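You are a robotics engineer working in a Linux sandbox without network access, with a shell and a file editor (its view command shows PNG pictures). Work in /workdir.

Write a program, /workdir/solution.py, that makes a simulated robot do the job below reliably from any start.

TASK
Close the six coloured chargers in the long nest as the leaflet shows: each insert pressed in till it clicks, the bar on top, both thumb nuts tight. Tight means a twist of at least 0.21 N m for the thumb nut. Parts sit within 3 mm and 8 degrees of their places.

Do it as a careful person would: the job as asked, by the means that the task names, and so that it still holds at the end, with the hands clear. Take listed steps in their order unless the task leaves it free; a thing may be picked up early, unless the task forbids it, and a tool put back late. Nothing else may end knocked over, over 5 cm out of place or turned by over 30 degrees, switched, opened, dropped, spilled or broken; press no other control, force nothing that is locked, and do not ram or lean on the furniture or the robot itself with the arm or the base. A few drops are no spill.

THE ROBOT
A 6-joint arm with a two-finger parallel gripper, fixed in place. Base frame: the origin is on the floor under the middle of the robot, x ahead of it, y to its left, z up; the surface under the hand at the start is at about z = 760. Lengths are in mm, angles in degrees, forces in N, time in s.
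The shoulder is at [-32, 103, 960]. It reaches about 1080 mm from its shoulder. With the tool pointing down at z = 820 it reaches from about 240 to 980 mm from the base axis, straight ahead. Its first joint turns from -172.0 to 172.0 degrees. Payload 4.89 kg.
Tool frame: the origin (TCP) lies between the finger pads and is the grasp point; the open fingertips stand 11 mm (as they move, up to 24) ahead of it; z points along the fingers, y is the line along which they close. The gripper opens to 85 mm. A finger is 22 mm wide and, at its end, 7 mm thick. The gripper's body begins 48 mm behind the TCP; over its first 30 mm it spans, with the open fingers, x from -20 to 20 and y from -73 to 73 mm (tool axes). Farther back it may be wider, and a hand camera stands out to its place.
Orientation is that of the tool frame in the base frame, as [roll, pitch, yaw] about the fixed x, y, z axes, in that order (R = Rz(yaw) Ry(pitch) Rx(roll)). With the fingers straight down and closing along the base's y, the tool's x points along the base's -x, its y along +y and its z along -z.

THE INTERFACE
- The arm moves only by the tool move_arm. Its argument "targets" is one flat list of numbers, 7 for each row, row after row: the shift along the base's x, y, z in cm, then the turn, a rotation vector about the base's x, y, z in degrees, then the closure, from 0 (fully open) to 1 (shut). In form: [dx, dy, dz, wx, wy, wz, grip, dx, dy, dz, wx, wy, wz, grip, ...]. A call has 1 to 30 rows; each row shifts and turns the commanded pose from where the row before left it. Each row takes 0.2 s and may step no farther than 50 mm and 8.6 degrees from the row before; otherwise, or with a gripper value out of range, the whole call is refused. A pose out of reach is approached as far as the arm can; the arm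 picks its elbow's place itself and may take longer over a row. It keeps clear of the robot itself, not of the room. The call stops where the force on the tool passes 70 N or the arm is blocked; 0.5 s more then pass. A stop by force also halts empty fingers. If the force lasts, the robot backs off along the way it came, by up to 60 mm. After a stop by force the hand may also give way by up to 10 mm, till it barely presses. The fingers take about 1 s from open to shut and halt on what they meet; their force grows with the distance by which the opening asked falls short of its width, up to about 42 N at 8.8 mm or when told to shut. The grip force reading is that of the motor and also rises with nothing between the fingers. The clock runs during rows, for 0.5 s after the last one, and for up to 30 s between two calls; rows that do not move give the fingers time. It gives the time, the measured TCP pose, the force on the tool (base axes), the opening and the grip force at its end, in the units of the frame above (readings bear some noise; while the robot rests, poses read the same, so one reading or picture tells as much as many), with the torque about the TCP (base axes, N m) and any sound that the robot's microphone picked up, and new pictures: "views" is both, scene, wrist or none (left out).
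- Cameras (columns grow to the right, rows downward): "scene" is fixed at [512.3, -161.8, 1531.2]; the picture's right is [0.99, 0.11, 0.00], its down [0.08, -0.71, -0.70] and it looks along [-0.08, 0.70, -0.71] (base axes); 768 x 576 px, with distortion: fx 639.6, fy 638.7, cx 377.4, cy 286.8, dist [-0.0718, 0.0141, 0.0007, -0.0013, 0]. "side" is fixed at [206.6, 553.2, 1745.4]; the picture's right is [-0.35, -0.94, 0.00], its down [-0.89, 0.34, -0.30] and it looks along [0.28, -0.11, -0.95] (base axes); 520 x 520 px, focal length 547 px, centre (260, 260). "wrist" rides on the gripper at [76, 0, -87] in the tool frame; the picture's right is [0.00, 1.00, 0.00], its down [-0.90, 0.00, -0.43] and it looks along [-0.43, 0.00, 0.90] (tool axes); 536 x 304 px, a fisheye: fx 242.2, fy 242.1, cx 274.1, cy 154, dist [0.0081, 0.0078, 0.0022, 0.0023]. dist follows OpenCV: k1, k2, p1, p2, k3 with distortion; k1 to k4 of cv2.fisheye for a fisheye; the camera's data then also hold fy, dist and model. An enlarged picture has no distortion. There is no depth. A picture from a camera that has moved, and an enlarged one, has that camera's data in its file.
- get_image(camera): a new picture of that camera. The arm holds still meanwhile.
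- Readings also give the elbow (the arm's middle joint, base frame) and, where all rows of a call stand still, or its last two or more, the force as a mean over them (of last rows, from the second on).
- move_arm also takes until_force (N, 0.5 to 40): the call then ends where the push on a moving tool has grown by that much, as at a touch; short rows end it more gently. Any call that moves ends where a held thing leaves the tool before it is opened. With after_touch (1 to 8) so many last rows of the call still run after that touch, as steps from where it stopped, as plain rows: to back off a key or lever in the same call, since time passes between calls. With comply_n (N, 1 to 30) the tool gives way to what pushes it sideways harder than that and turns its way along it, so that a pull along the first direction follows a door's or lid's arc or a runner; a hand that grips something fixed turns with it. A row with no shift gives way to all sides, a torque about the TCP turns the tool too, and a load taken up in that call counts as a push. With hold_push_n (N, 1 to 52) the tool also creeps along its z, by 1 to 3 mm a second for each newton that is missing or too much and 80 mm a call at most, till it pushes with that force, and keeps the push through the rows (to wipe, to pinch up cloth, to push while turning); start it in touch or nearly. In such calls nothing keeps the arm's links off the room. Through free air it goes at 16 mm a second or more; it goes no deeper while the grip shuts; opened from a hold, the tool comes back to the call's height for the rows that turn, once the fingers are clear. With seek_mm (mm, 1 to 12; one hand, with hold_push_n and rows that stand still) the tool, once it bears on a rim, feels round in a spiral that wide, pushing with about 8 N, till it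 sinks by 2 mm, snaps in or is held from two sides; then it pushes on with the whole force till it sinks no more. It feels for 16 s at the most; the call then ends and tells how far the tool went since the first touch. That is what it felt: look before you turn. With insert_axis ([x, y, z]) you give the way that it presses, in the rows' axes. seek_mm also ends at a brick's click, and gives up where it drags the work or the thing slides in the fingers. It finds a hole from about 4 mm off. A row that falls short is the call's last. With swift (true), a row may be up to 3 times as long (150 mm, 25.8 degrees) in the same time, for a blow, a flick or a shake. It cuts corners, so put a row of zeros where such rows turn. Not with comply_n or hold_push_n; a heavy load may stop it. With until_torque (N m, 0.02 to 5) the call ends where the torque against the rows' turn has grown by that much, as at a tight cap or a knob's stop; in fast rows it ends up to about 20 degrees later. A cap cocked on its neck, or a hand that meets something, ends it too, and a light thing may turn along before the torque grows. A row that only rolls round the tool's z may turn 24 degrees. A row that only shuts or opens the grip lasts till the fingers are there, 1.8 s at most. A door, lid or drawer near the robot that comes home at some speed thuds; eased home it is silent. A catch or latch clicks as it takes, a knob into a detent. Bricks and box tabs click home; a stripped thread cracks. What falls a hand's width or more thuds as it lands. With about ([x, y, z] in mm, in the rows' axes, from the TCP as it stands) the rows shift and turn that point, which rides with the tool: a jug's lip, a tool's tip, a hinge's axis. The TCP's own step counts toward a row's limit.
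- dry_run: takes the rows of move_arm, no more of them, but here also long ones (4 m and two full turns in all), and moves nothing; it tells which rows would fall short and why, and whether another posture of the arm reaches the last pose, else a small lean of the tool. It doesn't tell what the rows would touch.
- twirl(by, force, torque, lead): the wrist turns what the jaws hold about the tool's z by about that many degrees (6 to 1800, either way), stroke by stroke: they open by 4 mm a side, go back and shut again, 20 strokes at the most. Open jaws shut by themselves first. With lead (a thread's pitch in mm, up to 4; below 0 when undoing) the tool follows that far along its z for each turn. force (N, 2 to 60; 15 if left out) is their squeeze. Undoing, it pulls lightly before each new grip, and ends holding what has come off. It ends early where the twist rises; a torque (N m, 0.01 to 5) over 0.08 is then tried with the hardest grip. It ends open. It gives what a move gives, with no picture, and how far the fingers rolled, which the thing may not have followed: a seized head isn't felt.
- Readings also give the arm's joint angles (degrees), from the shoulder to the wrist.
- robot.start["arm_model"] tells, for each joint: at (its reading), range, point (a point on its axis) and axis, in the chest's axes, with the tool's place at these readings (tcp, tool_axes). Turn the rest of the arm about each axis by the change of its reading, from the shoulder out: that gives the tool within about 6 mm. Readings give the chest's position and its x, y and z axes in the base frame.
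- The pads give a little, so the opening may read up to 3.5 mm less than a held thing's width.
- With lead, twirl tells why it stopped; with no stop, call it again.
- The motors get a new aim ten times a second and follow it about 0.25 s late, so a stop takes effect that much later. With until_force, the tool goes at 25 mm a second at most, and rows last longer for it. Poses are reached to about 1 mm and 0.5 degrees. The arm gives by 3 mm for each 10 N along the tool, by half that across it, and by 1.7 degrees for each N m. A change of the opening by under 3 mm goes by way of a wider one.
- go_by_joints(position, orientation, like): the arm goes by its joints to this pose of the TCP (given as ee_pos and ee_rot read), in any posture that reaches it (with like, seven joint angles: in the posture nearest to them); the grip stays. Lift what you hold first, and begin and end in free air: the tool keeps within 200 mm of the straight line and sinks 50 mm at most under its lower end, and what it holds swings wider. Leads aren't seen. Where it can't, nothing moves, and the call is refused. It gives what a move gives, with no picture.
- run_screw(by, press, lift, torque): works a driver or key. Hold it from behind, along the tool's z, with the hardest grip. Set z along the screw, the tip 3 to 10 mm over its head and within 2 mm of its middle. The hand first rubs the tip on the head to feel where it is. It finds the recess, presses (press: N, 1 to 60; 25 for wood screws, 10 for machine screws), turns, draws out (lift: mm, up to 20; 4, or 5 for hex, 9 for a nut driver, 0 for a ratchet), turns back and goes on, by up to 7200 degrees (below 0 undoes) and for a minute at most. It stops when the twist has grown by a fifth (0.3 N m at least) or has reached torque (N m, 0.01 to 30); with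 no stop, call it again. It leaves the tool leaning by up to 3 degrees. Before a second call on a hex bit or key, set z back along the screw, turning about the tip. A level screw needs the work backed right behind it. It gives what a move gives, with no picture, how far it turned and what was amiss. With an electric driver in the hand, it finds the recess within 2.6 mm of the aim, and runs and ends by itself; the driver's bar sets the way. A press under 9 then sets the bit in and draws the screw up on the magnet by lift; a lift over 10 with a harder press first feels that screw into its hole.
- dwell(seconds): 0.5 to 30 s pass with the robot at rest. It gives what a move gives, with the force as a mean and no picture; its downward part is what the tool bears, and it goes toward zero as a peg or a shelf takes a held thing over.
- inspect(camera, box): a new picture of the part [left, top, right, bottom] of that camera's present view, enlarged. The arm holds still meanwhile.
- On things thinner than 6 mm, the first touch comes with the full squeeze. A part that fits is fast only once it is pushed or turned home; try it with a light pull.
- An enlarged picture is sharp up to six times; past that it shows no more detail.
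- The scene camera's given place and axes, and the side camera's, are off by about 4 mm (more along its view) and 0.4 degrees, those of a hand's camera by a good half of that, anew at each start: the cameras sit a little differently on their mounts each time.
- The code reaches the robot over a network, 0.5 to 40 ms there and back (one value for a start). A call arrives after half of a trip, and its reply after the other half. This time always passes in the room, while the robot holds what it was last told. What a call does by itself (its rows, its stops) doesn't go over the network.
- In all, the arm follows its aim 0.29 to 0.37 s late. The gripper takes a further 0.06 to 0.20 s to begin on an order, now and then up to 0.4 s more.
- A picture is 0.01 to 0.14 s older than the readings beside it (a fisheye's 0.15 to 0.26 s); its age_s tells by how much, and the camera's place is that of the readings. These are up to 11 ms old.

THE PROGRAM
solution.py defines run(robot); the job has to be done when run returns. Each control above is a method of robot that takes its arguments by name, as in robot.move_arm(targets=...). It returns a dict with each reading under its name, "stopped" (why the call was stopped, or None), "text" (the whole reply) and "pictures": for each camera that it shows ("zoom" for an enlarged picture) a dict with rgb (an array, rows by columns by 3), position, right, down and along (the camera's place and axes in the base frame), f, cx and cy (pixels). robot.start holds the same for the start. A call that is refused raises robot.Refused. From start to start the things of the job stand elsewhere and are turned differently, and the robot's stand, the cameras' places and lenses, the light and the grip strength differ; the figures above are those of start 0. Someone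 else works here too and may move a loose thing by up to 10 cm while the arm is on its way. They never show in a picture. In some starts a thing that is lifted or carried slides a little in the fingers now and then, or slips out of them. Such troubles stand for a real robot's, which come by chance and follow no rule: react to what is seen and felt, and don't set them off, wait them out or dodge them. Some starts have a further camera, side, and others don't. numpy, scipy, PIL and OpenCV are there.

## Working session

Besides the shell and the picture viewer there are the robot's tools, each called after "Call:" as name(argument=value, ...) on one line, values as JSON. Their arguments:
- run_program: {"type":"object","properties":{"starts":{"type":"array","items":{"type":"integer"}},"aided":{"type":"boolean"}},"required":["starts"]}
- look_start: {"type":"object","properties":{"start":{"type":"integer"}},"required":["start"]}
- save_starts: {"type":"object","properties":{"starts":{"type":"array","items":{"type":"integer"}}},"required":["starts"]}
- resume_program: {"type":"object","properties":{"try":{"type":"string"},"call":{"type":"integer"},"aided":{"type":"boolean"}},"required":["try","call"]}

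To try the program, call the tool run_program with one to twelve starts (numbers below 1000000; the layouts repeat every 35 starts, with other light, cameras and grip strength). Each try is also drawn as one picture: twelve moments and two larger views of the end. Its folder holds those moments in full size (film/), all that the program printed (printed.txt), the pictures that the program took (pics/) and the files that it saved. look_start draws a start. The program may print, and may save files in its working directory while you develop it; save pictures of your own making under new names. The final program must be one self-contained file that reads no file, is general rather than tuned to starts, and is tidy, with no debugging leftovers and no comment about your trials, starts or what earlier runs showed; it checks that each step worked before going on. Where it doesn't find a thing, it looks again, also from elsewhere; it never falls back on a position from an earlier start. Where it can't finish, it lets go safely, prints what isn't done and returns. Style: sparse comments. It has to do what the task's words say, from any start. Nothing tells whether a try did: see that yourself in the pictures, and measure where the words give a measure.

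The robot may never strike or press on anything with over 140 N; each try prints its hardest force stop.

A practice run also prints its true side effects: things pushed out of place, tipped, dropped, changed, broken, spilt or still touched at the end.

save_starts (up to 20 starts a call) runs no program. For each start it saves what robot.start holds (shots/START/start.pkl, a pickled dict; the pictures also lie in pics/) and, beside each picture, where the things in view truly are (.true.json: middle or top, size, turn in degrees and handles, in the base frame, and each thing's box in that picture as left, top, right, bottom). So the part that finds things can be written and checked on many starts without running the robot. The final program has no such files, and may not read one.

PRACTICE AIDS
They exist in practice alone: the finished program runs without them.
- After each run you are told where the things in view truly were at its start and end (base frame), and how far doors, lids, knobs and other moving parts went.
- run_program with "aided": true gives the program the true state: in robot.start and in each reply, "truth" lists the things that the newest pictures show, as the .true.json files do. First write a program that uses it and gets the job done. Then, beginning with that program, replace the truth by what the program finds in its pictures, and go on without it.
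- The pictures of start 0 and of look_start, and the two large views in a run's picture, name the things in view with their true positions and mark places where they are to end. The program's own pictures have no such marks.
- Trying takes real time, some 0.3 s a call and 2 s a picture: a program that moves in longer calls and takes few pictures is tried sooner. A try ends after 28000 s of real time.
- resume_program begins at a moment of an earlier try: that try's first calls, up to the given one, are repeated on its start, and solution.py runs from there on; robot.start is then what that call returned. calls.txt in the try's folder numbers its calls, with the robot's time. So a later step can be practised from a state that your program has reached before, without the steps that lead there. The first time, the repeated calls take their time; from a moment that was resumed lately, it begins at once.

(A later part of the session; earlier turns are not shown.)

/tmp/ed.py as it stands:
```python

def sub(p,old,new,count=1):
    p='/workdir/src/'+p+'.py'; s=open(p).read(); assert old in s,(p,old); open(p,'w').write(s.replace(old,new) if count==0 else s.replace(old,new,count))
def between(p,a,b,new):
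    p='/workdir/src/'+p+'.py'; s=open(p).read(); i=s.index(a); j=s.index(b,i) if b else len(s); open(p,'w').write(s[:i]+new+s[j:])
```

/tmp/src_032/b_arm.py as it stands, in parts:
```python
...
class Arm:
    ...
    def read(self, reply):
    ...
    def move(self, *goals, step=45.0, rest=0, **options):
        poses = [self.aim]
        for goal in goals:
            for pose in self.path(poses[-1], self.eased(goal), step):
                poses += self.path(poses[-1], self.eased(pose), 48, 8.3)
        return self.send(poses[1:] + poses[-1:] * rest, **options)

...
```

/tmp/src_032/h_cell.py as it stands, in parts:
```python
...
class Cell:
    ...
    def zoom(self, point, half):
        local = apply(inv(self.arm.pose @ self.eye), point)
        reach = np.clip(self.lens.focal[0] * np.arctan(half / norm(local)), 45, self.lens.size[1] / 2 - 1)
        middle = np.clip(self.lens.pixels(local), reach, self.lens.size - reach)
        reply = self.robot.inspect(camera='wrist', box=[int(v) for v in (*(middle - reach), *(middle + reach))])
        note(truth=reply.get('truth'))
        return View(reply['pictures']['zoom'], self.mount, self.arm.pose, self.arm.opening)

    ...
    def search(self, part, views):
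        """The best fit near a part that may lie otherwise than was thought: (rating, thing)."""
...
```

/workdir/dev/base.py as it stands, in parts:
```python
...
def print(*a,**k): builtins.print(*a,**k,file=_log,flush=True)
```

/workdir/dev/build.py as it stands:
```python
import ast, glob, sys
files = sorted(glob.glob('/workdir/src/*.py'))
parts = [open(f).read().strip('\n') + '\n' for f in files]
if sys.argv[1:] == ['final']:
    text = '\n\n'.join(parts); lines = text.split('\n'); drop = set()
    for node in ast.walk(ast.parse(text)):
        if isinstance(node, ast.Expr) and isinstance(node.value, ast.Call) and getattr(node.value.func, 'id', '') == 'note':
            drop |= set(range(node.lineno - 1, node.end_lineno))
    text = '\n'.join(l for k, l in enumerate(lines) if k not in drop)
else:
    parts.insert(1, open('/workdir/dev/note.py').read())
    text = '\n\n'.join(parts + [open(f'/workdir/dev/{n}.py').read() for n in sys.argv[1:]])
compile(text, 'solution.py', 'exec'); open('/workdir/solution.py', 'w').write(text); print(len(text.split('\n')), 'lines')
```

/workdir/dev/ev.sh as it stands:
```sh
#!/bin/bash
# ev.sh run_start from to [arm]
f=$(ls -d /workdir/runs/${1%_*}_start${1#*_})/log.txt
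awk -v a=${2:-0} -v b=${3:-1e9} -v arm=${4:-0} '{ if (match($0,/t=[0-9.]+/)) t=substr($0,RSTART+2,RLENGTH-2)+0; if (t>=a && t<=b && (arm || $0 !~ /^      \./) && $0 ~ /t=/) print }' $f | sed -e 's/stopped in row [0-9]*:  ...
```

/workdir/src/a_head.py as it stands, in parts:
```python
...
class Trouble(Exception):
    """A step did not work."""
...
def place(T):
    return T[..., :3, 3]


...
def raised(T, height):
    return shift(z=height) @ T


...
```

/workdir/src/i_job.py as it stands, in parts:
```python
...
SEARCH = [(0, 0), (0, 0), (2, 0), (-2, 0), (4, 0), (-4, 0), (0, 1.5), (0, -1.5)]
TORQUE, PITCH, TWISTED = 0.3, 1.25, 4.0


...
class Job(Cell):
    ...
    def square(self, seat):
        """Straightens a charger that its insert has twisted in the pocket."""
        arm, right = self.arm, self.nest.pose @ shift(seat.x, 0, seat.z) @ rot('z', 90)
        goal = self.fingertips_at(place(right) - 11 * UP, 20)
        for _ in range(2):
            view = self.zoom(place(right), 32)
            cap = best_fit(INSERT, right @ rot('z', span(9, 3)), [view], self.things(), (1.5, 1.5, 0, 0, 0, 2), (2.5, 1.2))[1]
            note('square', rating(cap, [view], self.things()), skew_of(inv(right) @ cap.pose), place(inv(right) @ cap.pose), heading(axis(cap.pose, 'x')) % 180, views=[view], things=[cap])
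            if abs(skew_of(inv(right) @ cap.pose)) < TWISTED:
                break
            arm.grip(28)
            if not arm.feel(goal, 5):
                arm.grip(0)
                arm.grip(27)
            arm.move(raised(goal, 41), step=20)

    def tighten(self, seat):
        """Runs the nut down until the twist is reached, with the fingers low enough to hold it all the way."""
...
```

```bash
cd /workdir; for s in 36 43; do echo == $s; W=150 dev/ev.sh 034_$s | grep -E "TWIST|square|TROUBLE|pressed|direct insert" | sed 's/| truth ins \[[^]]*\]/|/' | cut -c1-120; done
```

```text
== 36
t=369 direct insert 1 0 4.17 0.86 28.0
t=380 TWIST 0
t=408 pressed 15 -0.5 ['snap']
t=408 [038] square 0.86 2.81 [-0.38 -0.46 0. ] 51.12 | yaw -132.0 tilt 0
t=420 direct insert 2 0 4.75 2.79 28.0
t=431 TWIST 7
t=457 pressed 15 -0.5 ['snap']
t=458 [043] square 0.91 6.16 [ 1.1 -0.22 -0. ] 54.47 | yaw -126.0 tilt 0
t=466 [044] square 0.88 3.36 [ 1. -0.13 -0. ] 51.67 | yaw -127.0 tilt 0
t=477 direct insert 3 0 3.96 0.16 28.0
t=489 TWIST -7
t=516 pressed 15 -0.5 ['snap']
t=517 [049] square 0.78 -5.78 [-1.37 -0.29 0. ] 42.55 | yaw -138.0 tilt 0
t=526 [050] square 0.89 -4.88 [-0.61 -0.53 0. ] 43.45 | yaw -136.0 tilt 0
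t=545 direct insert 4 0 3.93 0.06 28.0
t=557 TWIST 10
t=582 pressed 15 -0.3 ['snap']
t=583 [055] square 0.85 5.93 [ 0.16 -0.44 -0. ] 54.24 | yaw -125.0 tilt 0
t=593 [056] square 0.86 3.33 [-0.01 -0.48 -0. ] 51.64 | yaw -127.0 tilt 0
t=604 direct insert 5 0 3.95 0.11 28.0
t=615 TWIST -10
t=621 TROUBLE the insert has turned in the fingers
t=730 direct insert 5 1 47.22 52.41 49.0
t=743 TWIST -10
t=788 pressed 15 -0.4 ['snap']
t=788 [069] square 0.86 -5.81 [ 0.04 -0.21 0. ] 42.43 | yaw -139.0 tilt 0
t=798 [070] square 0.82 -0.97 [ 1.13 -0.21 -0. ] 47.27 | yaw -136.0 tilt 0
t=820 direct insert 6 0 6.17 7.52 28.0
t=829 TWIST 4
t=850 pressed 15 -0.3 ['snap']
t=851 [076] square 0.83 5.76 [ 0.94 -0.38 -0. ] 54.08 | yaw -128.0 tilt 0
t=860 [077] square 0.87 3.7 [ 1.17 -0.59 -0. ] 52.01 | yaw -128.0 tilt 0
== 43
t=300 direct insert 6 0 4.11 0.63 28.0
t=312 TWIST 0
t=330 pressed 15 -0.21 ['snap']
t=331 [031] square 0.83 -0.38 [-0.27 -0.14 -0. ] 42.33 | yaw 42.0 tilt 0
t=344 direct insert 5 0 4.0 0.28 28.0
t=354 TWIST 7
t=373 pressed 15 -0.01 ['snap']
t=374 [036] square 0.88 8.22 [-0.15 0.51 -0. ] 50.91 | yaw 50.0 tilt 0
t=383 [037] square 0.9 3.5 [-1.41 -0.13 -0. ] 46.19 | yaw 47.0 tilt 0
t=395 direct insert 1 1 32.68 28.94 49.0
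t=405 TWIST -7
t=430 pressed 15 0.19 ['snap']
t=431 [042] square 0.9 -6.2 [-1.19 0.42 -0. ] 36.49 | yaw 38.0 tilt 0
t=440 [043] square 0.89 -3.02 [-1.84 -0.12 -0. ] 39.67 | yaw 40.0 tilt 0
t=517 direct insert 2 1 47.24 57.48 49.0
t=535 TWIST 10
t=560 pressed 15 -0.21 ['snap']
t=561 [052] square 0.85 8.72 [ 0.62 -0.4 0. ] 51.43 | yaw 50.0 tilt 0
t=570 [053] square 0.89 3.32 [ 0.51 -0.15 0. ] 46.03 | yaw 47.0 tilt 0
t=637 direct insert 4 1 49.75 57.5 49.0
t=651 TWIST -10
t=678 pressed 15 -0.31 ['snap']
t=679 [061] square 0.82 -6.42 [0.32 0.59 0. ] 36.28 | yaw 34.0 tilt 0
t=688 [062] square 0.9 -5.36 [ 0.26 -0.43 0. ] 37.35 | yaw 38.0 tilt 0
t=795 direct insert 3 1 53.05 57.64 49.0
t=816 TWIST 4
t=818 TROUBLE stopped in row 3: the held thing left the tool; the commanded pose is now the measured one
t=877 direct insert 3 1 49.77 57.57 49.0
t=892 TWIST 4
t=922 pressed 15 -0.41 ['snap']
t=923 [075] square 0.88 2.87 [-0.43 0.73 -0. ] 45.59 | yaw 46.0 tilt 0
```

```bash
cd /workdir && cat > /tmp/p1.py <<'EOF'
exec(open('/tmp/ed.py').read())
sub('i_job','''        """Straightens a charger that its insert has twisted in the pocket."""''','''        """Straightens a charger that is twisted in its pocket; the insert keeps some play in the casing."""''')
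sub('i_job',"""        for _ in range(2):
            view = self.zoom(place(right), 32)""","""        for limit in (4, 7, 7):
            view = self.zoom(place(right), 32)""")
sub('i_job',"""< TWISTED:
                break""","""< limit:
                return""")
sub('i_job',"""            arm.move(raised(goal, 41), step=20)
""","""            arm.move(raised(goal, 41), step=20)
        raise Trouble(f'the {seat.name} sits askew')
""")
sub('i_job',"TORQUE, PITCH, TWISTED = 0.3, 1.25, 4.0\n","TORQUE, PITCH = 0.3, 1.25\n")
EOF
python3 /tmp/p1.py; python3 dev/build.py; rm -rf /tmp/src_035; cp -r src /tmp/src_035; (while sleep 20; do free -m | awk '/Mem/{print $3}'; done > /tmp/memlog.txt 2>&1 &)
```

```text
1749 lines
```

Call:
run_program(starts=[53,44,48,50,42,47,45,49], aided=true)

```text
start 53: the program ran to its end; ended at 1565 s after 518 calls; force stops 0; side effects: none; picture: runs/035_start53/film.png
truly, at the start (base frame, mm): closing nest middle [643.0, 417.0, 806.0], turned -40.0 degrees; blue casing middle [756.0, 487.0, 793.0], turned 45.0 degrees; red casing middle [854.0, 646.0, 788.0], turned 99.0 degrees; yellow casing middle [691.0, 552.0, 793.0], turned 45.0 degrees; yellow casing middle [789.0, 454.0, 793.0], turned 45.0 degrees; blue casing middle [659.0, 584.0, 793.0], turned 45.0 degrees; red casing middle [724.0, 519.0, 793.0], turned 45.0 degrees; clamp bar middle [801.0, 629.0, 792.0], turned -45.0 degrees; power insert middle [586.0, 755.0, 767.0], turned 100.0 degrees; power insert middle [705.0, 631.0, 789.0], turned 45.0 degrees; power insert middle [609.0, 573.0, 779.0], turned 125.0 degrees; power insert middle [771.0, 566.0, 789.0], turned 45.0 degrees; power insert middle [818.0, 361.0, 767.0], turned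 -99.0 degrees; power insert middle [836.0, 501.0, 789.0], turned 45.0 degrees; thumb nut middle [621.0, 669.0, 793.0], turned -45.0 degrees; thumb nut middle [826.0, 427.0, 796.0], turned -132.0 degrees
truly, at the end (base frame, mm): closing nest middle [643.0, 417.0, 806.0], turned -40.0 degrees; blue casing middle [686.0, 380.0, 796.0], turned 49.0 degrees; red casing middle [600.0, 455.0, 796.0], turned -131.0 degrees; yellow casing middle [658.0, 405.0, 796.0], turned 50.0 degrees; yellow casing middle [629.0, 430.0, 796.0], turned 50.0 degrees; blue casing middle [570.0, 477.0, 796.0], turned 50.0 degrees; red casing middle [716.0, 355.0, 796.0], turned 49.0 degrees; clamp bar middle [644.0, 417.0, 835.0], turned 140.0 degrees; power insert middle [629.0, 430.0, 808.0], turned 49.0 degrees; power insert middle [716.0, 355.0, 808.0], turned 49.0 degrees; power insert middle [570.0, 477.0, 808.0], turned 50.0 degrees; power insert middle [686.0, 380.0, 808.0], turned 49.0 degrees; power insert middle [600.0, 455.0, 808.0], turned 48.0 degrees; power insert middle [658.0, 405.0, 808.0], turned 49.0 degrees; thumb nut middle [535.0, 509.0, 849.0], turned -139.0 degrees; thumb nut middle [751.0, 325.0, 849.0], turned -22.0 degrees
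Looking again: the insert is no longer there
Done: six chargers closed and clamped.

start 44: the program ran to its end; ended at 1278 s after 430 calls; force stops 0; side effects: none; picture: runs/035_start44/film.png
truly, at the start (base frame, mm): closing nest middle [484.0, 415.0, 806.0], turned -39.0 degrees; blue casing middle [698.0, 303.0, 788.0], turned -64.0 degrees; red casing middle [485.0, 617.0, 793.0], turned 45.0 degrees; yellow casing middle [550.0, 552.0, 793.0], turned 45.0 degrees; yellow casing middle [648.0, 454.0, 793.0], turned 45.0 degrees; blue casing middle [517.0, 584.0, 793.0], turned 45.0 degrees; red casing middle [582.0, 519.0, 793.0], turned 45.0 degrees; clamp bar middle [659.0, 629.0, 792.0], turned -45.0 degrees; power insert middle [512.0, 757.0, 767.0], turned -51.0 degrees; power insert middle [618.0, 409.0, 767.0], turned -135.0 degrees; power insert middle [597.0, 598.0, 789.0], turned 45.0 degrees; power insert middle [629.0, 566.0, 789.0], turned 45.0 degrees; power insert middle [662.0, 533.0, 789.0], turned 45.0 degrees; power insert middle [476.0, 545.0, 779.0], turned 143.0 degrees; thumb nut middle [479.0, 669.0, 793.0], turned -45.0 degrees; thumb nut middle [700.0, 449.0, 793.0], turned -45.0 degrees
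truly, at the end (base frame, mm): closing nest middle [484.0, 414.0, 806.0], turned -39.0 degrees; blue casing middle [528.0, 378.0, 796.0], turned -129.0 degrees; red casing middle [440.0, 451.0, 796.0], turned 51.0 degrees; yellow casing middle [499.0, 402.0, 796.0], turned 51.0 degrees; yellow casing middle [469.0, 426.0, 796.0], turned 51.0 degrees; blue casing middle [411.0, 475.0, 796.0], turned 51.0 degrees; red casing middle [559.0, 355.0, 796.0], turned 50.0 degrees; clamp bar middle [484.0, 415.0, 835.0], turned 141.0 degrees; power insert middle [559.0, 355.0, 808.0], turned 51.0 degrees; power insert middle [528.0, 378.0, 808.0], turned 50.0 degrees; power insert middle [440.0, 451.0, 808.0], turned 51.0 degrees; power insert middle [411.0, 475.0, 808.0], turned 51.0 degrees; power insert middle [469.0, 426.0, 808.0], turned 52.0 degrees; power insert middle [499.0, 402.0, 808.0], turned 51.0 degrees; thumb nut middle [373.0, 503.0, 849.0], turned 104.0 degrees; thumb nut middle [595.0, 325.0, 849.0], turned -134.0 degrees
Done: six chargers closed and clamped.

start 48: the program ran to its end; ended at 1679 s after 591 calls; force stops 0; side effects: none; picture: runs/035_start48/film.png
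truly, at the start (base frame, mm): closing nest middle [452.0, 377.0, 806.0], turned -55.0 degrees; blue casing middle [689.0, 310.0, 788.0], turned -159.0 degrees; red casing middle [368.0, 573.0, 788.0], turned 53.0 degrees; yellow casing middle [515.0, 516.0, 793.0], turned 45.0 degrees; yellow casing middle [545.0, 416.0, 788.0], turned -52.0 degrees; blue casing middle [482.0, 549.0, 793.0], turned 45.0 degrees; red casing middle [547.0, 484.0, 793.0], turned 45.0 degrees; clamp bar middle [624.0, 593.0, 792.0], turned -45.0 degrees; power insert middle [496.0, 628.0, 789.0], turned 45.0 degrees; power insert middle [444.0, 711.0, 767.0], turned -110.0 degrees; power insert middle [707.0, 606.0, 767.0], turned 146.0 degrees; power insert middle [617.0, 689.0, 767.0], turned -47.0 degrees; power insert middle [664.0, 635.0, 767.0], turned -57.0 degrees; power insert middle [659.0, 465.0, 789.0], turned 45.0 degrees; thumb nut middle [444.0, 634.0, 793.0], turned -45.0 degrees; thumb nut middle [665.0, 413.0, 793.0], turned -45.0 degrees
truly, at the end (base frame, mm): closing nest middle [452.0, 377.0, 806.0], turned -55.0 degrees; blue casing middle [484.0, 331.0, 796.0], turned -145.0 degrees; red casing middle [505.0, 299.0, 796.0], turned -145.0 degrees; yellow casing middle [441.0, 393.0, 796.0], turned 34.0 degrees; yellow casing middle [462.0, 362.0, 796.0], turned -145.0 degrees; blue casing middle [396.0, 455.0, 796.0], turned 35.0 degrees; red casing middle [417.0, 423.0, 796.0], turned 35.0 degrees; clamp bar middle [452.0, 377.0, 835.0], turned 125.0 degrees; power insert middle [417.0, 423.0, 808.0], turned 36.0 degrees; power insert middle [441.0, 393.0, 808.0], turned 34.0 degrees; power insert middle [484.0, 331.0, 808.0], turned 35.0 degrees;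 power insert middle [462.0, 362.0, 808.0], turned 32.0 degrees; power insert middle [505.0, 299.0, 808.0], turned 35.0 degrees; power insert middle [396.0, 455.0, 808.0], turned 35.0 degrees; thumb nut middle [370.0, 493.0, 849.0], turned -153.0 degrees; thumb nut middle [533.0, 261.0, 849.0], turned -128.0 degrees
Looking again: stopped in row 8: the held thing left the tool; the commanded pose is now the measured one
Looking again: the insert 6 does not go in
Done: six chargers closed and clamped.

start 50: the program ran to its end; ended at 1735 s after 626 calls; force stops 0; side effects: none; picture: runs/035_start50/film.png
truly, at the start (base frame, mm): closing nest middle [588.0, 445.0, 806.0], turned -50.0 degrees; blue casing middle [686.0, 557.0, 793.0], turned 45.0 degrees; red casing middle [556.0, 687.0, 793.0], turned 45.0 degrees; yellow casing middle [621.0, 622.0, 793.0], turned 45.0 degrees; yellow casing middle [670.0, 498.0, 788.0], turned 150.0 degrees; blue casing middle [528.0, 820.0, 770.0], turned -117.0 degrees; red casing middle [727.0, 424.0, 788.0], turned 121.0 degrees; clamp bar middle [730.0, 699.0, 792.0], turned -45.0 degrees; power insert middle [602.0, 734.0, 789.0], turned 45.0 degrees; power insert middle [556.0, 571.0, 767.0], turned 132.0 degrees; power insert middle [747.0, 761.0, 767.0], turned -154.0 degrees; power insert middle [700.0, 636.0, 789.0], turned 45.0 degrees; power insert middle [733.0, 604.0, 789.0], turned 45.0 degrees; power insert middle [765.0, 571.0, 789.0], turned 45.0 degrees; thumb nut middle [550.0, 740.0, 793.0], turned -45.0 degrees; thumb nut middle [798.0, 543.0, 796.0], turned 28.0 degrees
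truly, at the end (base frame, mm): closing nest middle [588.0, 445.0, 806.0], turned -50.0 degrees; blue casing middle [526.0, 516.0, 796.0], turned 40.0 degrees; red casing middle [550.0, 487.0, 796.0], turned 40.0 degrees; yellow casing middle [600.0, 430.0, 796.0], turned 40.0 degrees; yellow casing middle [575.0, 459.0, 796.0], turned 40.0 degrees; blue casing middle [625.0, 401.0, 796.0], turned 41.0 degrees; red casing middle [649.0, 372.0, 796.0], turned 40.0 degrees; clamp bar middle [588.0, 445.0, 835.0], turned 130.0 degrees; power insert middle [550.0, 487.0, 808.0], turned 41.0 degrees; power insert middle [649.0, 372.0, 808.0], turned 40.0 degrees; power insert middle [625.0, 401.0, 808.0], turned 40.0 degrees; power insert middle [526.0, 516.0, 808.0], turned 40.0 degrees; power insert middle [575.0, 459.0, 808.0], turned 41.0 degrees; power insert middle [600.0, 430.0, 808.0], turned 40.0 degrees; thumb nut middle [497.0, 553.0, 849.0], turned -129.0 degrees; thumb nut middle [679.0, 336.0, 849.0], turned -151.0 degrees
Looking again: the blue casing is no longer there
Looking again: no blue casing was found that can be taken
Looking again: the blue casing was not gripped
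Looking again: stopped in row 2: the held thing left the tool; the commanded pose is now the measured one
Looking again: stopped in row 8: the held thing left the tool; the commanded pose is now the measured one
Done: six chargers closed and clamped.

start 42: the program ran to its end; ended at 1282 s after 486 calls; force stops 0; side effects: none; picture: runs/035_start42/film.png
truly, at the start (base frame, mm): closing nest middle [418.0, 546.0, 806.0], turned -46.0 degrees; blue casing middle [580.0, 593.0, 793.0], turned 45.0 degrees; red casing middle [450.0, 723.0, 793.0], turned 45.0 degrees; yellow casing middle [515.0, 658.0, 793.0], turned 45.0 degrees; yellow casing middle [593.0, 384.0, 788.0], turned 26.0 degrees; blue casing middle [482.0, 690.0, 793.0], turned 45.0 degrees; red casing middle [547.0, 625.0, 793.0], turned 45.0 degrees; clamp bar middle [601.0, 768.0, 794.0], turned 127.0 degrees; power insert middle [496.0, 769.0, 789.0], turned 45.0 degrees; power insert middle [529.0, 737.0, 789.0], turned 45.0 degrees; power insert middle [561.0, 704.0, 789.0], turned 45.0 degrees; power insert middle [594.0, 672.0, 789.0], turned 45.0 degrees; power insert middle [626.0, 639.0, 789.0], turned 45.0 degrees; power insert middle [659.0, 607.0, 789.0], turned 45.0 degrees; thumb nut middle [444.0, 775.0, 793.0], turned -45.0 degrees; thumb nut middle [665.0, 554.0, 793.0], turned -45.0 degrees
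truly, at the end (base frame, mm): closing nest middle [418.0, 546.0, 806.0], turned -46.0 degrees; blue casing middle [457.0, 505.0, 796.0], turned 44.0 degrees; red casing middle [378.0, 587.0, 796.0], turned 44.0 degrees; yellow casing middle [404.0, 559.0, 796.0], turned 44.0 degrees; yellow casing middle [430.0, 531.0, 796.0], turned 44.0 degrees; blue casing middle [352.0, 614.0, 796.0], turned 43.0 degrees; red casing middle [483.0, 476.0, 796.0], turned 44.0 degrees; clamp bar middle [418.0, 545.0, 835.0], turned 134.0 degrees; power insert middle [483.0, 476.0, 808.0], turned 43.0 degrees; power insert middle [404.0, 559.0, 808.0], turned 44.0 degrees; power insert middle [430.0, 531.0, 808.0], turned 44.0 degrees; power insert middle [457.0, 505.0, 808.0], turned 43.0 degrees; power insert middle [352.0, 614.0, 808.0], turned 43.0 degrees; power insert middle [378.0, 587.0, 808.0], turned 44.0 degrees; thumb nut middle [516.0, 443.0, 849.0], turned -141.0 degrees; thumb nut middle [320.0, 649.0, 849.0], turned 94.0 degrees
Looking again: the blue casing 5 does not go in
Done: six chargers closed and clamped.

start 47: the program ran to its end; ended at 1592 s after 497 calls; force stops 0; side effects: none; picture: runs/035_start47/film.png
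truly, at the start (base frame, mm): closing nest middle [479.0, 441.0, 806.0], turned -51.0 degrees; blue casing middle [686.0, 416.0, 793.0], turned 45.0 degrees; red casing middle [556.0, 546.0, 793.0], turned 45.0 degrees; yellow casing middle [621.0, 481.0, 793.0], turned 45.0 degrees; yellow casing middle [718.0, 383.0, 793.0], turned 45.0 degrees; blue casing middle [588.0, 513.0, 793.0], turned 45.0 degrees; red casing middle [653.0, 448.0, 793.0], turned 45.0 degrees; clamp bar middle [730.0, 558.0, 792.0], turned -45.0 degrees; power insert middle [568.0, 683.0, 767.0], turned 116.0 degrees; power insert middle [653.0, 342.0, 773.0], turned -50.0 degrees; power insert middle [668.0, 528.0, 789.0], turned 45.0 degrees; power insert middle [795.0, 556.0, 779.0], turned 134.0 degrees; power insert middle [664.0, 302.0, 767.0], turned 167.0 degrees; power insert middle [772.0, 320.0, 767.0], turned 56.0 degrees; thumb nut middle [550.0, 598.0, 793.0], turned -45.0 degrees; thumb nut middle [771.0, 378.0, 793.0], turned -45.0 degrees
truly, at the end (base frame, mm): closing nest middle [478.0, 441.0, 806.0], turned -51.0 degrees; blue casing middle [514.0, 397.0, 796.0], turned 39.0 degrees; red casing middle [443.0, 486.0, 796.0], turned 40.0 degrees; yellow casing middle [491.0, 426.0, 796.0], turned 39.0 degrees; yellow casing middle [466.0, 456.0, 796.0], turned 39.0 degrees; blue casing middle [418.0, 515.0, 796.0], turned 40.0 degrees; red casing middle [539.0, 368.0, 796.0], turned 40.0 degrees; clamp bar middle [478.0, 442.0, 835.0], turned 129.0 degrees; power insert middle [466.0, 456.0, 808.0], turned 40.0 degrees; power insert middle [491.0, 426.0, 808.0], turned 39.0 degrees; power insert middle [539.0, 368.0, 808.0], turned 39.0 degrees; power insert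 middle [514.0, 397.0, 808.0], turned 38.0 degrees; power insert middle [418.0, 515.0, 808.0], turned 39.0 degrees; power insert middle [443.0, 486.0, 808.0], turned 40.0 degrees; thumb nut middle [568.0, 331.0, 849.0], turned 96.0 degrees; thumb nut middle [388.0, 551.0, 849.0], turned -144.0 degrees
Looking again: the insert is no longer there
Done: six chargers closed and clamped.

start 45: the program ran to its end; ended at 1268 s after 437 calls; force stops 0; side effects: none; picture: runs/035_start45/film.png
truly, at the start (base frame, mm): closing nest middle [479.0, 439.0, 806.0], turned -37.0 degrees; blue casing middle [643.0, 310.0, 788.0], turned 95.0 degrees; red casing middle [520.0, 581.0, 793.0], turned 45.0 degrees; yellow casing middle [732.0, 243.0, 788.0], turned -125.0 degrees; yellow casing middle [683.0, 419.0, 793.0], turned 45.0 degrees; blue casing middle [553.0, 549.0, 793.0], turned 45.0 degrees; red casing middle [509.0, 721.0, 788.0], turned 33.0 degrees; clamp bar middle [695.0, 593.0, 792.0], turned -45.0 degrees; power insert middle [567.0, 628.0, 789.0], turned 45.0 degrees; power insert middle [678.0, 711.0, 767.0], turned 171.0 degrees; power insert middle [632.0, 563.0, 789.0], turned 45.0 degrees; power insert middle [665.0, 530.0, 789.0], turned 45.0 degrees; power insert middle [774.0, 595.0, 767.0], turned 124.0 degrees; power insert middle [730.0, 465.0, 789.0], turned 45.0 degrees; thumb nut middle [515.0, 634.0, 793.0], turned -45.0 degrees; thumb nut middle [735.0, 413.0, 793.0], turned -45.0 degrees
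truly, at the end (base frame, mm): closing nest middle [478.0, 439.0, 806.0], turned -37.0 degrees; blue casing middle [523.0, 403.0, 796.0], turned 53.0 degrees; red casing middle [433.0, 473.0, 796.0], turned 53.0 degrees; yellow casing middle [492.0, 426.0, 796.0], turned -127.0 degrees; yellow casing middle [462.0, 450.0, 796.0], turned 52.0 degrees; blue casing middle [403.0, 495.0, 796.0], turned 53.0 degrees; red casing middle [553.0, 380.0, 796.0], turned 53.0 degrees; clamp bar middle [479.0, 439.0, 835.0], turned 143.0 degrees; power insert middle [462.0, 450.0, 808.0], turned 53.0 degrees; power insert middle [433.0, 473.0, 808.0], turned 53.0 degrees; power insert middle [492.0, 426.0, 808.0], turned 52.0 degrees; power insert middle [523.0, 403.0, 808.0], turned 52.0 degrees; power insert middle [403.0, 495.0, 808.0], turned 52.0 degrees; power insert middle [553.0, 380.0, 808.0], turned 52.0 degrees; thumb nut middle [591.0, 353.0, 849.0], turned 107.0 degrees; thumb nut middle [366.0, 525.0, 849.0], turned 128.0 degrees
Done: six chargers closed and clamped.

start 49: the program ran to its end; ended at 1379 s after 488 calls; force stops 0; side effects: none; picture: runs/035_start49/film.png
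truly, at the start (base frame, mm): closing nest middle [397.0, 414.0, 806.0], turned -51.0 degrees; blue casing middle [615.0, 416.0, 793.0], turned 45.0 degrees; red casing middle [392.0, 545.0, 788.0], turned 112.0 degrees; yellow casing middle [592.0, 371.0, 788.0], turned 135.0 degrees; yellow casing middle [648.0, 383.0, 793.0], turned 45.0 degrees; blue casing middle [518.0, 513.0, 793.0], turned 45.0 degrees; red casing middle [583.0, 448.0, 793.0], turned 45.0 degrees; clamp bar middle [660.0, 558.0, 792.0], turned -45.0 degrees; power insert middle [501.0, 675.0, 767.0], turned 139.0 degrees; power insert middle [564.0, 560.0, 789.0], turned 45.0 degrees; power insert middle [597.0, 528.0, 789.0], turned 45.0 degrees; power insert middle [668.0, 628.0, 767.0], turned -41.0 degrees; power insert middle [662.0, 462.0, 789.0], turned 45.0 degrees; power insert middle [712.0, 575.0, 779.0], turned 12.0 degrees; thumb nut middle [479.0, 598.0, 793.0], turned -45.0 degrees; thumb nut middle [705.0, 401.0, 796.0], turned -93.0 degrees
truly, at the end (base frame, mm): closing nest middle [396.0, 413.0, 806.0], turned -51.0 degrees; blue casing middle [432.0, 369.0, 796.0], turned 39.0 degrees; red casing middle [456.0, 339.0, 796.0], turned 39.0 degrees; yellow casing middle [408.0, 398.0, 796.0], turned 39.0 degrees; yellow casing middle [385.0, 428.0, 796.0], turned 39.0 degrees; blue casing middle [336.0, 486.0, 796.0], turned 39.0 degrees; red casing middle [360.0, 457.0, 796.0], turned 39.0 degrees; clamp bar middle [397.0, 413.0, 835.0], turned 129.0 degrees; power insert middle [336.0, 486.0, 808.0], turned 38.0 degrees; power insert middle [408.0, 398.0, 808.0], turned 40.0 degrees; power insert middle [456.0, 339.0, 808.0], turned 37.0 degrees; power insert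 middle [385.0, 428.0, 808.0], turned 39.0 degrees; power insert middle [432.0, 369.0, 808.0], turned 39.0 degrees; power insert middle [360.0, 457.0, 808.0], turned 39.0 degrees; thumb nut middle [486.0, 303.0, 849.0], turned 100.0 degrees; thumb nut middle [307.0, 524.0, 849.0], turned 166.0 degrees
Looking again: stopped in row 3: the held thing left the tool; the commanded pose is now the measured one
Done: six chargers closed and clamped.
```

```bash
cd /workdir; pkill -f "sleep 20"; sort -n /tmp/memlog.txt | tail -1; ps aux | grep -c "sleep 20"; for s in 48 42; do echo == $s; W=190 dev/ev.sh 035_$s | grep -B22 -A6 "TROUBLE the .* does not go" | cut -c1-190; done
```

```text
1840
1
== 48
t=472 TROUBLE stopped in row 8: the held thing left the tool; the commanded pose is now the measured one
t=494 [044] survey [('bar', 0.97, ([-0., 66., 4.])), ('thumb nut', 0.82, ([156., -33., 5.])), ('thumb nut', 0.8, ([-156., -33., 5.])), ('insert', 0.65, ([-239., -266., -20.])), ('insert', 0.
t=529 [045] study insert 0.65 [219.61 527.47 767.28] 87.58 | truth ins [-0.39 0.47 0.28] yaw -133.0 tilt 87
t=529 direct insert 6 1 47.27 32.58 49.0
t=536 [046] last look 0.43 [-0.15 -0.15 -0.02] | truth ins [-0.51 0.36 0.23] yaw -133.0 tilt 87
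t=541 gripped [ 0.1 -0.04 0.41] 37.2
t=549 [047] hold 0.82 [-5.23 -0.46 1.37] [-11.29 15.17 11.04] | truth ins [ 2.86 -2.41 -4.18] yaw 18.0 tilt 7
t=558 lowered (0, 0) 3 29.72 [0.19 0.93]
t=559 [048] hold 0.87 [-0.81 0.12 -0.57] [-2.54 0.12 3.15] | truth ins [ 3. -0.39 -5.34] yaw 30.0 tilt 9
t=567 lowered (0, 0) 3 28.96 [0.1 0.45]
t=569 [049] hold 0.88 [-0.14 0.02 -0.11] [-0.37 -0.23 0.5 ] | truth ins [ 2.47 0.34 -5.56] yaw 33.0 tilt 10
t=578 lowered (2, 0) 3 29.06 [ 0.48 -0.37]
t=579 [050] hold 0.88 [-0.06 -0.08 -0.04] [-0.33 -0.03 0.27] | truth ins [ 2.5 0.41 -6.27] yaw 33.0 tilt 10
t=587 lowered (-2, 0) 3 28.65 [0.07 0.94]
t=589 [051] hold 0.89 [0.24 0.15 0.16] [-0.16 -0.3 0.21] | truth ins [ 3.12 -0.24 -5.84] yaw 34.0 tilt 10
t=598 lowered (4, 0) 3 29.28 [-0.06 0.33]
t=599 [052] hold 0.89 [-0.4 -0.22 -0.3 ] [-0.09 -0.18 0.1 ] | truth ins [ 3.4 0.33 -5.86] yaw 34.0 tilt 10
t=608 lowered (-4, 0) 3 28.36 [-0.21 -0.29]
t=609 [053] hold 0.9 [0.12 0.09 0.11] [-0.34 0.11 0.13] | truth ins [ 2.88 -0.4 -5.47] yaw 34.0 tilt 10
t=618 lowered (0, 1.5) 3 28.95 [-0.23 0.35]
t=619 [054] hold 0.89 [ 0.02 -0.02 0.05] [-0.21 0.16 -0.01] | truth ins [ 3.69 0.22 -6.3 ] yaw 34.0 tilt 10
t=628 lowered (0, -1.5) 3 28.32 [0.55 0.13]
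t=629 TROUBLE the insert 6 does not go in
t=682 [055] survey [('bar', 0.97, ([-0., 66., 4.])), ('thumb nut', 0.82, ([-156., -33., 5.])), ('thumb nut', 0.81, ([156., -33., 5.])), ('insert', 0.61, ([-152., -307., -9.])), ('insert', 0.
t=725 [056] study insert 0.69 [255. 437.34 777.92] 7.59 | truth ins [-1. 0.34 -1.08] yaw -84.0 tilt 8
t=725 direct insert 3 0 6.19 7.59 28.0
t=731 [057] last look 0.58 [-0.01 -0.06 -0. ] | truth ins [-1.12 0.36 -1.07] yaw -84.0 tilt 8
t=735 gripped [-0.36 0.4 0.01] 16.3
t=742 [058] hold 0.47 [-0.9 -0.14 0.59] [-1.11 -0.33 -0.5 ] | truth ins [ 1.17 -0.19 -1.22] yaw 35.0 tilt 3
== 42
t=155 lowered (2, 0) 3 -1.67 [-0.44 0.21]
t=160 [014] confirm 0.95 [('re
t=167 [015] study blue casing 0.88 [580.48 591.97 792.45] 0.54 | truth blue casing [ 0.48 -1.03 -0.55] yaw 45.0 tilt 0
t=167 direct blue casing 5 0 0.16 0.54 32.4
t=173 [016] last look 0.87 [-0.75 0.42 -1.29] | truth blue casing [-0.21 -0.5 -1.84] yaw 45.0 tilt 0
t=177 gripped [-0.22 0.9 -0.66] 20.3
t=181 [017] hold 0.63 [-0.83 -0.09 0.63] [-0.82 -0.73 -0.01] | truth blue casing [ 0.41 0.5 -3.28] yaw 43.0 tilt 1
t=189 lowered (0, 0) 3 14.22 [-0.45 -0.36]
t=190 [018] hold 0.63 [0.24 0.22 0.16] [-0.1 -0.17 0.02] | truth blue casing [ 0.39 1.08 -2.83] yaw 43.0 tilt 1
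t=198 lowered (0, 0) 3 13.96 [-0.49 -0.23]
t=200 [019] hold 0.62 [-0.08 0.35 -0.06] [ 0.15 0.24 -0.04] | truth blue casing [ 0.78 1.28 -2.98] yaw 43.0 tilt 1
t=208 lowered (2, 0) 3 14.61 [0.1 0.58]
t=209 [020] hold 0.61 [ 0.12 -0.25 0.08] [-0.07 -0.16 -0.03] | truth blue casing [ 0.49 1.07 -2.75] yaw 44.0 tilt 1
t=217 lowered (-2, 0) 3 15.84 [-0.74 0.02]
t=218 [021] hold 0.62 [ 0.14 -0.1 0.09] [-0.04 -0.04 -0. ] | truth blue casing [ 0.05 0.62 -2.74] yaw 44.0 tilt 1
t=226 lowered (4, 0) 3 15.86 [-0.22 -0.1 ]
t=228 [022] hold 0.62 [-0.26 -0.21 -0.16] [ 0.32 0.35 -0.03] | truth blue casing [ 0.27 0.26 -2.58] yaw 44.0 tilt 1
t=236 lowered (-4, 0) 3 15.81 [-0.78 0.38]
t=238 [023] hold 0.62 [0.3 0.59 0.21] [-0.21 -0.28 0.18] | truth blue casing [ 0.18 1.42 -3.39] yaw 44.0 tilt 1
t=245 lowered (0, 1.5) 3 13.8 [ 0.01 -0.04]
t=247 [024] hold 0.62 [-0.46 -0.15 -0.31] [ 0.06 -0.24 0. ] | truth blue casing [ 0.24 1.64 -3.29] yaw 44.0 tilt 1
t=255 lowered (0, -1.5) 3 16.3 [0.51 0.4 ]
t=256 TROUBLE the blue casing 5 does not go in
t=286 [025] survey [('bar', 0.95, ([-40., 74., 4.])), ('insert', 0.92, ([-115., 0., 0.])), ('thumb nut', 0.87, ([156., -33., 4.])), ('insert', 0.87, ([23., 0., 0.])), ('thumb nut', 0.87, ([-
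t=322 [026] study yellow casing 0.92 [515.11 657.73 792.38] 0.55 | truth yellow casing [ 0.11 -0.27 -0.62] yaw 45.0 tilt 0
t=322 direct yellow casing 3 0 0.17 0.55 32.4
t=327 [027] last look 0.55 [-0.02 0.04 -0. ] | truth yellow casing [ 0.03 -0.17 -0.62] yaw 45.0 tilt 0
t=332 gripped [ 0.03 -0.2 0.61] 20.4
t=335 [028] hold 0.74 [0.16 0.14 1.35] [-0.6 -1.02 0.37] | truth yellow casing [ 0.21 0.73 -2.96] yaw 44.0 tilt 1
```

```bash
cd /workdir && W=230 dev/ev.sh 035_50 | grep -B6 -A3 "TROUBLE" | cut -c1-230 | head -70
```

```text
t=221 [020] hold 0.76 [-0.44 0.1 0.93] [-0.02 -0.67 -0.39] | truth yellow casing [ 0.12 1.19 -1.67] yaw 41.0 tilt 0
t=230 lowered (0, 0) 3 -0.85 [0.58 0.14]
t=236 [021] confirm 0.9 [('red
t=244 [022] study blue casing 0.67 [527.5 819.82 768.89] 88.51 | truth blue casing [-0.5 -0.18 -1.11] yaw -117.0 tilt 90
t=244 park 2 47.22 91.27 10.37 69.0 [370.32 645.95 771.06]
t=252 [023] last look 0.0 [-0. 0. -0.] | truth blue casing [ 27.5 -76.18 -1.13] yaw -97.0 tilt 90
t=252 TROUBLE the blue casing is no longer there
t=273 [024] survey [('bar', 0.96, ([ 0., 66., 4.])), ('insert', 0.89, ([22., -0., 1.])), ('insert', 0.82, ([69., -0., 1.])), ('insert', 0.8, ([-114., 0., 1.])), ('thumb nut', 0.75, ([-156., -33., 5.])), ('thumb nut', 0.72, ([158.,
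t=314 [025] study blue casing 0.71 [495.83 904.62 769.13] 89.12 | truth blue casing [-0.17 -0.38 -0.87] yaw -102.0 tilt 90
t=321 [026] study red casing 0.71 [727.15 424.64 787.41] 0.78 | truth red casing [ 0.15 0.64 -0.59] yaw 121.0 tilt 0
--
t=358 lowered (0, 0) 3 14.5 [ 0.35 -0.11]
t=360 [030] hold 0.65 [ 0.12 -0.06 0.09] [-0.03 -0.05 -0.12] | truth red casing [ 0.57 0.81 -1.21] yaw 40.0 tilt 1
t=369 lowered (2, 0) 3 -1.19 [0.17 0.05]
t=374 [031] confirm 0.89 [('re
t=381 [032] study blue casing 0.71 [495.98 904.68 769.31] 89.36 | truth blue casing [-0.02 -0.32 -0.69] yaw -102.0 tilt 90
t=396 [033] look round
t=396 TROUBLE no blue casing was found that can be taken
t=419 [034] survey [('bar', 0.96, ([-0., 66., 4.])), ('insert', 0.89, ([22., -0., 1.])), ('insert', 0.81, ([69., -0., 1.])), ('insert', 0.8, ([-114., -0., 1.])), ('thumb nut', 0.78, ([-156., -33., 5.])), ('blue casing', 0.71, ([-3
t=460 [035] study blue casing 0.7 [495.87 904.71 769.26] 88.93 | truth blue casing [-0.13 -0.29 -0.74] yaw -102.0 tilt 90
t=474 [036] look round
t=474 park 1 125.61 169.79 23.93 85.0 [370.48 645.96 770.72]
t=486 [037] last look 0.67 [ 0.08 -0.07 0.2 ] | truth blue casing [-0.05 -0.39 -0.44] yaw -102.0 tilt 90
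t=494 TROUBLE the blue casing was not gripped
t=530 [038] survey [('bar', 0.93, ([ 0., 66., 4.])), ('insert', 0.91, ([23., -0., 1.])), ('insert', 0.8, ([-114., -1., 1.])), ('insert', 0.79, ([70., -0., 1.])), ('blue casing', 0.77, ([-339., 72., -18.])), ('thumb nut', 0.77, ([-
t=571 [039] study blue casing 0.79 [494.53 944.1 769.01] 90.14 | truth blue casing [-0.47 0.1 -0.99] yaw -57.0 tilt 90
t=571 park 1 42.34 89.38 35.14 49.5 [315.83 698.88 770.01]
--
t=1030 [079] confirm 0.91 [('r
t=1039 [080] study bar 0.91 [730.44 699.67 789.48] 1.32 | truth clamp bar [ 0.44 0.67 -2.52] yaw -45.0 tilt 0
t=1053 [081] look round
t=1053 park 0 113.06 113.45 12.18 38.0 [632.73 602.09 800.08]
t=1062 [082] last look 0.96 [0.18 0.07 0.09] | truth clamp bar [ 0.58 0.77 -2.43] yaw -45.0 tilt 0
t=1066 gripped [-0.27 -0.25 1.03] 27.0
t=1068 TROUBLE stopped in row 2: the held thing left the tool; the commanded pose is now the measured one
t=1088 [083] survey [('bar', 0.96, ([-1., 67., 4.])), ('thumb nut', 0.9, ([158., 3., 7.])), ('thumb nut', 0.81, ([-156., -33., 5.]))]
t=1105 [084] study bar 0.98 [730.33 700.66 789.93] 0.84 | truth clamp bar [-0.67 0.66 -2.07] yaw -45.0 tilt 0
t=1105 park 0 115.87 116.13 12.71 38.0 [632.47 602.08 800.53]
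t=1114 [085] last look 0.97 [ 0.61 -0.07 0.04] | truth clamp bar [-0.15 0.64 -2.02] yaw -45.0 tilt 0
t=1118 gripped [-0.27 -0.38 0.18] 26.9
t=1132 [086] study bar 0.9 [632.81 602.64 792.37] 0.64 | truth clamp bar [-0.19 0.64 -1.63] yaw -45.0 tilt 0
t=1132 direct bar 0 0.19 0.64 38.0
t=1135 [087] last look 0.97 [-0.39 -0.02 0.09] | truth clamp bar [-0.52 0.6 -1.54] yaw -45.0 tilt 0
t=1140 gripped [-0.21 0.23 -0.27] 25.8
t=1143 TROUBLE stopped in row 8: the held thing left the tool; the commanded pose is now the measured one
t=1180 [088] survey [('bar', 0.86, ([ 0., -72., 7.])), ('thumb nut', 0.77, ([-156., -33., 5.])), ('thumb nut', 0.65, ([158., 3., 7.]))]
t=1216 [089] study bar 0.74 [632.73 601.77 792.97] 2.2 | truth clamp bar [-0.27 -0.23 -1.03] yaw -45.0 tilt 0
t=1216 direct bar 0 0.66 2.2 38.0
```

```bash
cd /workdir && cat > /tmp/low.py <<'EOF'
import sys,re,glob,collections
import numpy as np
st=collections.defaultdict(collections.Counter)
for f in sorted(sum([glob.glob(f'/workdir/runs/{a}_start*/log.txt') for a in sys.argv[1:]],[])):
    cur=None; out=[]; items=[]
    for l in open(f):
        m=re.search(r'direct ([a-z ]+?) ?(\d?) (\d+) \S+ (\S+) \S+$',l)
        if m: cur=[m[1].split()[-1],m[2],m[3],m[4],[]]; items.append(cur)
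        m=re.search(r'lowered \((.*?)\) 3 (\S+)',l)
        if m: cur[4].append((m[1].replace(' ',''),float(m[2])))
    for k,n,s,t,a in items:
        st[k][len(a)]+=1
        if len(a)>1: out.append(f"{k}{n}/s{s}/t{float(t):.0f}:"+' '.join(f'({o}){h:.0f}' for o,h in a))
    if out: print(f.split('/')[3],' | '.join(out)[:330])
for k,v in st.items(): print(k,sorted(v.items()))
EOF
python3 /tmp/low.py 024 025 030 031 032 033 035; grep -h "\] nest" runs/035_start{42,50,44}/log.txt | cut -c1-260
```

```text
024_start15 casing5/s1/t59:(0,0)16 (0,0)15 (2,0)-1
024_start18 casing4/s0/t1:(0,0)15 (0,0)-2 | insert3/s0/t8:(0,0)31 (0,0)31 (2,0)32 (-2,0)34 (4,0)32 (-4,0)35 (0,1.5)32 (0,-1.5)3
025_start10 casing6/s0/t1:(0,0)14 (0,0)14 (2,0)-1
025_start11 casing3/s0/t1:(0,0)15 (0,0)14 (2,0)-2 | casing2/s0/t1:(0,0)15 (0,0)-1 | casing4/s0/t1:(0,0)15 (0,0)-1
025_start12 casing3/s0/t0:(0,0)14 (0,0)14 (2,0)-2
025_start13 casing6/s0/t1:(0,0)14 (0,0)15 (2,0)-1 | nut1/s0/t1:(0,0)10 (0,0)7
025_start14 casing3/s0/t0:(0,0)14 (0,0)-1 | casing4/s0/t1:(0,0)14 (0,0)14 (2,0)-1 | casing2/s0/t0:(0,0)14 (0,0)13 (2,0)-2
025_start16 casing1/s0/t0:(0,0)15 (0,0)15 (2,0)-1 | casing2/s0/t1:(0,0)14 (0,0)-1 | insert5/s0/t1:(0,0)32 (0,0)31 (2,0)2
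025_start17 nut2/s1/t0:(0,0)10 (0,0)11
025_start19 casing1/s0/t1:(0,0)14 (0,0)14 (2,0)-1 | casing5/s0/t1:(0,0)14 (0,0)14 (2,0)-1 | casing6/s0/t1:(0,0)14 (0,0)14 (2,0)-2 | casing4/s0/t1:(0,0)14 (0,0)14 (2,0)-3
025_start9 casing1/s0/t0:(0,0)15 (0,0)15 (2,0)-1 | casing5/s0/t1:(0,0)15 (0,0)16 (2,0)-1 | bar/s0/t0:(0,0)16 (0,0)4 (2,0)28 (-2,0)28 (4,0)27 (-4,0)28 (0,1.5)27 (0,-1.5)3
030_start11 casing3/s0/t1:(0,0)15 (0,0)-1 | casing2/s0/t1:(0,0)15 (0,0)15 (2,0)-1 | nut2/s1/t0:(0,0)10 (0,0)11
030_start16 casing2/s0/t1:(0,0)15 (0,0)15 (2,0)-1
030_start3 casing1/s0/t1:(0,0)15 (0,0)14 (2,0)-1
030_start5 casing1/s0/t0:(0,0)14 (0,0)14 (2,0)-2
031_start0 casing3/s0/t0:(0,0)15 (0,0)-1 | casing1/s0/t1:(0,0)16 (0,0)-1
031_start1 casing3/s0/t1:(0,0)14 (0,0)-2 | casing1/s0/t1:(0,0)14 (0,0)14 (2,0)14 (-2,0)15 (4,0)-2 | casing2/s0/t1:(0,0)14 (0,0)14 (2,0)-1 | casing4/s0/t0:(0,0)14 (0,0)14 (2,0)-2 | casing6/s0/t1:(0,0)14 (0,0)-1 | casing5/s0/t1:(0,0)14 (0,0)14 (2,0)-2 | insert5/s1/t43:(0,0)30 (0,0)30 (2,0)33 (-2,0)29 (4,0)32 (-4,0)6
031_start2 casing2/s0/t0:(0,0)15 (0,0)16 (2,0)-1 | casing4/s0/t0:(0,0)51 (0,0)51 (2,0)51 (-2,0)52 (4,0)51 (-4,0)52 (0,1.5)50 (0,-1.5)52 | casing4/s1/t44:(0,0)18 (0,0)1
032_start0 casing6/s1/t59:(0,0)15 (0,0)16 (2,0)-1
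032_start6 casing1/s0/t1:(0,0)15 (0,0)15 (2,0)-1
033_start38 casing1/s1/t1:(0,0)15 (0,0)-2
033_start39 casing2/s0/t1:(0,0)15 (0,0)-1 | casing3/s0/t0:(0,0)14 (0,0)-1 | casing1/s0/t0:(0,0)14 (0,0)14 (2,0)-1
035_start42 casing1/s0/t0:(0,0)14 (0,0)14 (2,0)-2 | casing5/s0/t1:(0,0)14 (0,0)14 (2,0)15 (-2,0)16 (4,0)16 (-4,0)16 (0,1.5)14 (0,-1.5)16 | casing4/s0/t1:(0,0)14 (0,0)-1 | casing5/s0/t1:(0,0)14 (0,0)14 (2,0)-1 | bar/s0/t8:(0,0)23 (0,0)23 (2,0)23 (-2,0)-0
035_start45 bar/s0/t0:(0,0)23 (0,0)16
035_start48 casing3/s0/t0:(0,0)14 (0,0)14 (2,0)-2 | insert6/s1/t33:(0,0)30 (0,0)29 (2,0)29 (-2,0)29 (4,0)29 (-4,0)28 (0,1.5)29 (0,-1.5)28
035_start49 nut1/s1/t0:(0,0)11 (0,0)12
035_start50 casing3/s0/t1:(0,0)14 (0,0)14 (2,0)-2 | casing6/s0/t1:(0,0)15 (0,0)14 (2,0)-1
035_start53 casing1/s0/t0:(0,0)15 (0,0)-1 | casing4/s0/t0:(0,0)15 (0,0)14 (2,0)-1
casing [(0, 13), (1, 164), (2, 16), (3, 31), (5, 1), (8, 2)]
insert [(0, 15), (1, 198), (3, 1), (6, 1), (8, 2)]
bar [(0, 4), (1, 29), (2, 1), (4, 1), (8, 1)]
nut [(0, 8), (1, 66), (2, 4)]
t=30 cpu=5 [003] nest [417.71 546.71 799.91] 0.83 [0.0, 1.0] [0.39 2.04 0.05] | truth closing nest [ -0.29   0.71 -26.59] yaw -46.0 tilt 0
t=27 cpu=5 [002] nest [587.82 444.85 800.78] 0.97 [0.0, 1.0] [-0.88 -0.6  -1.24] | truth closing nest [ -0.19  -0.14 -25.72] yaw -50.0 tilt 0
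t=25 cpu=4 [002] nest [483.87 414.73 800.74] 0.96 [0.0, 1.0] [1.16 0.21 1.43] | truth closing nest [ -0.13  -0.27 -25.76] yaw -39.0 tilt 0
```

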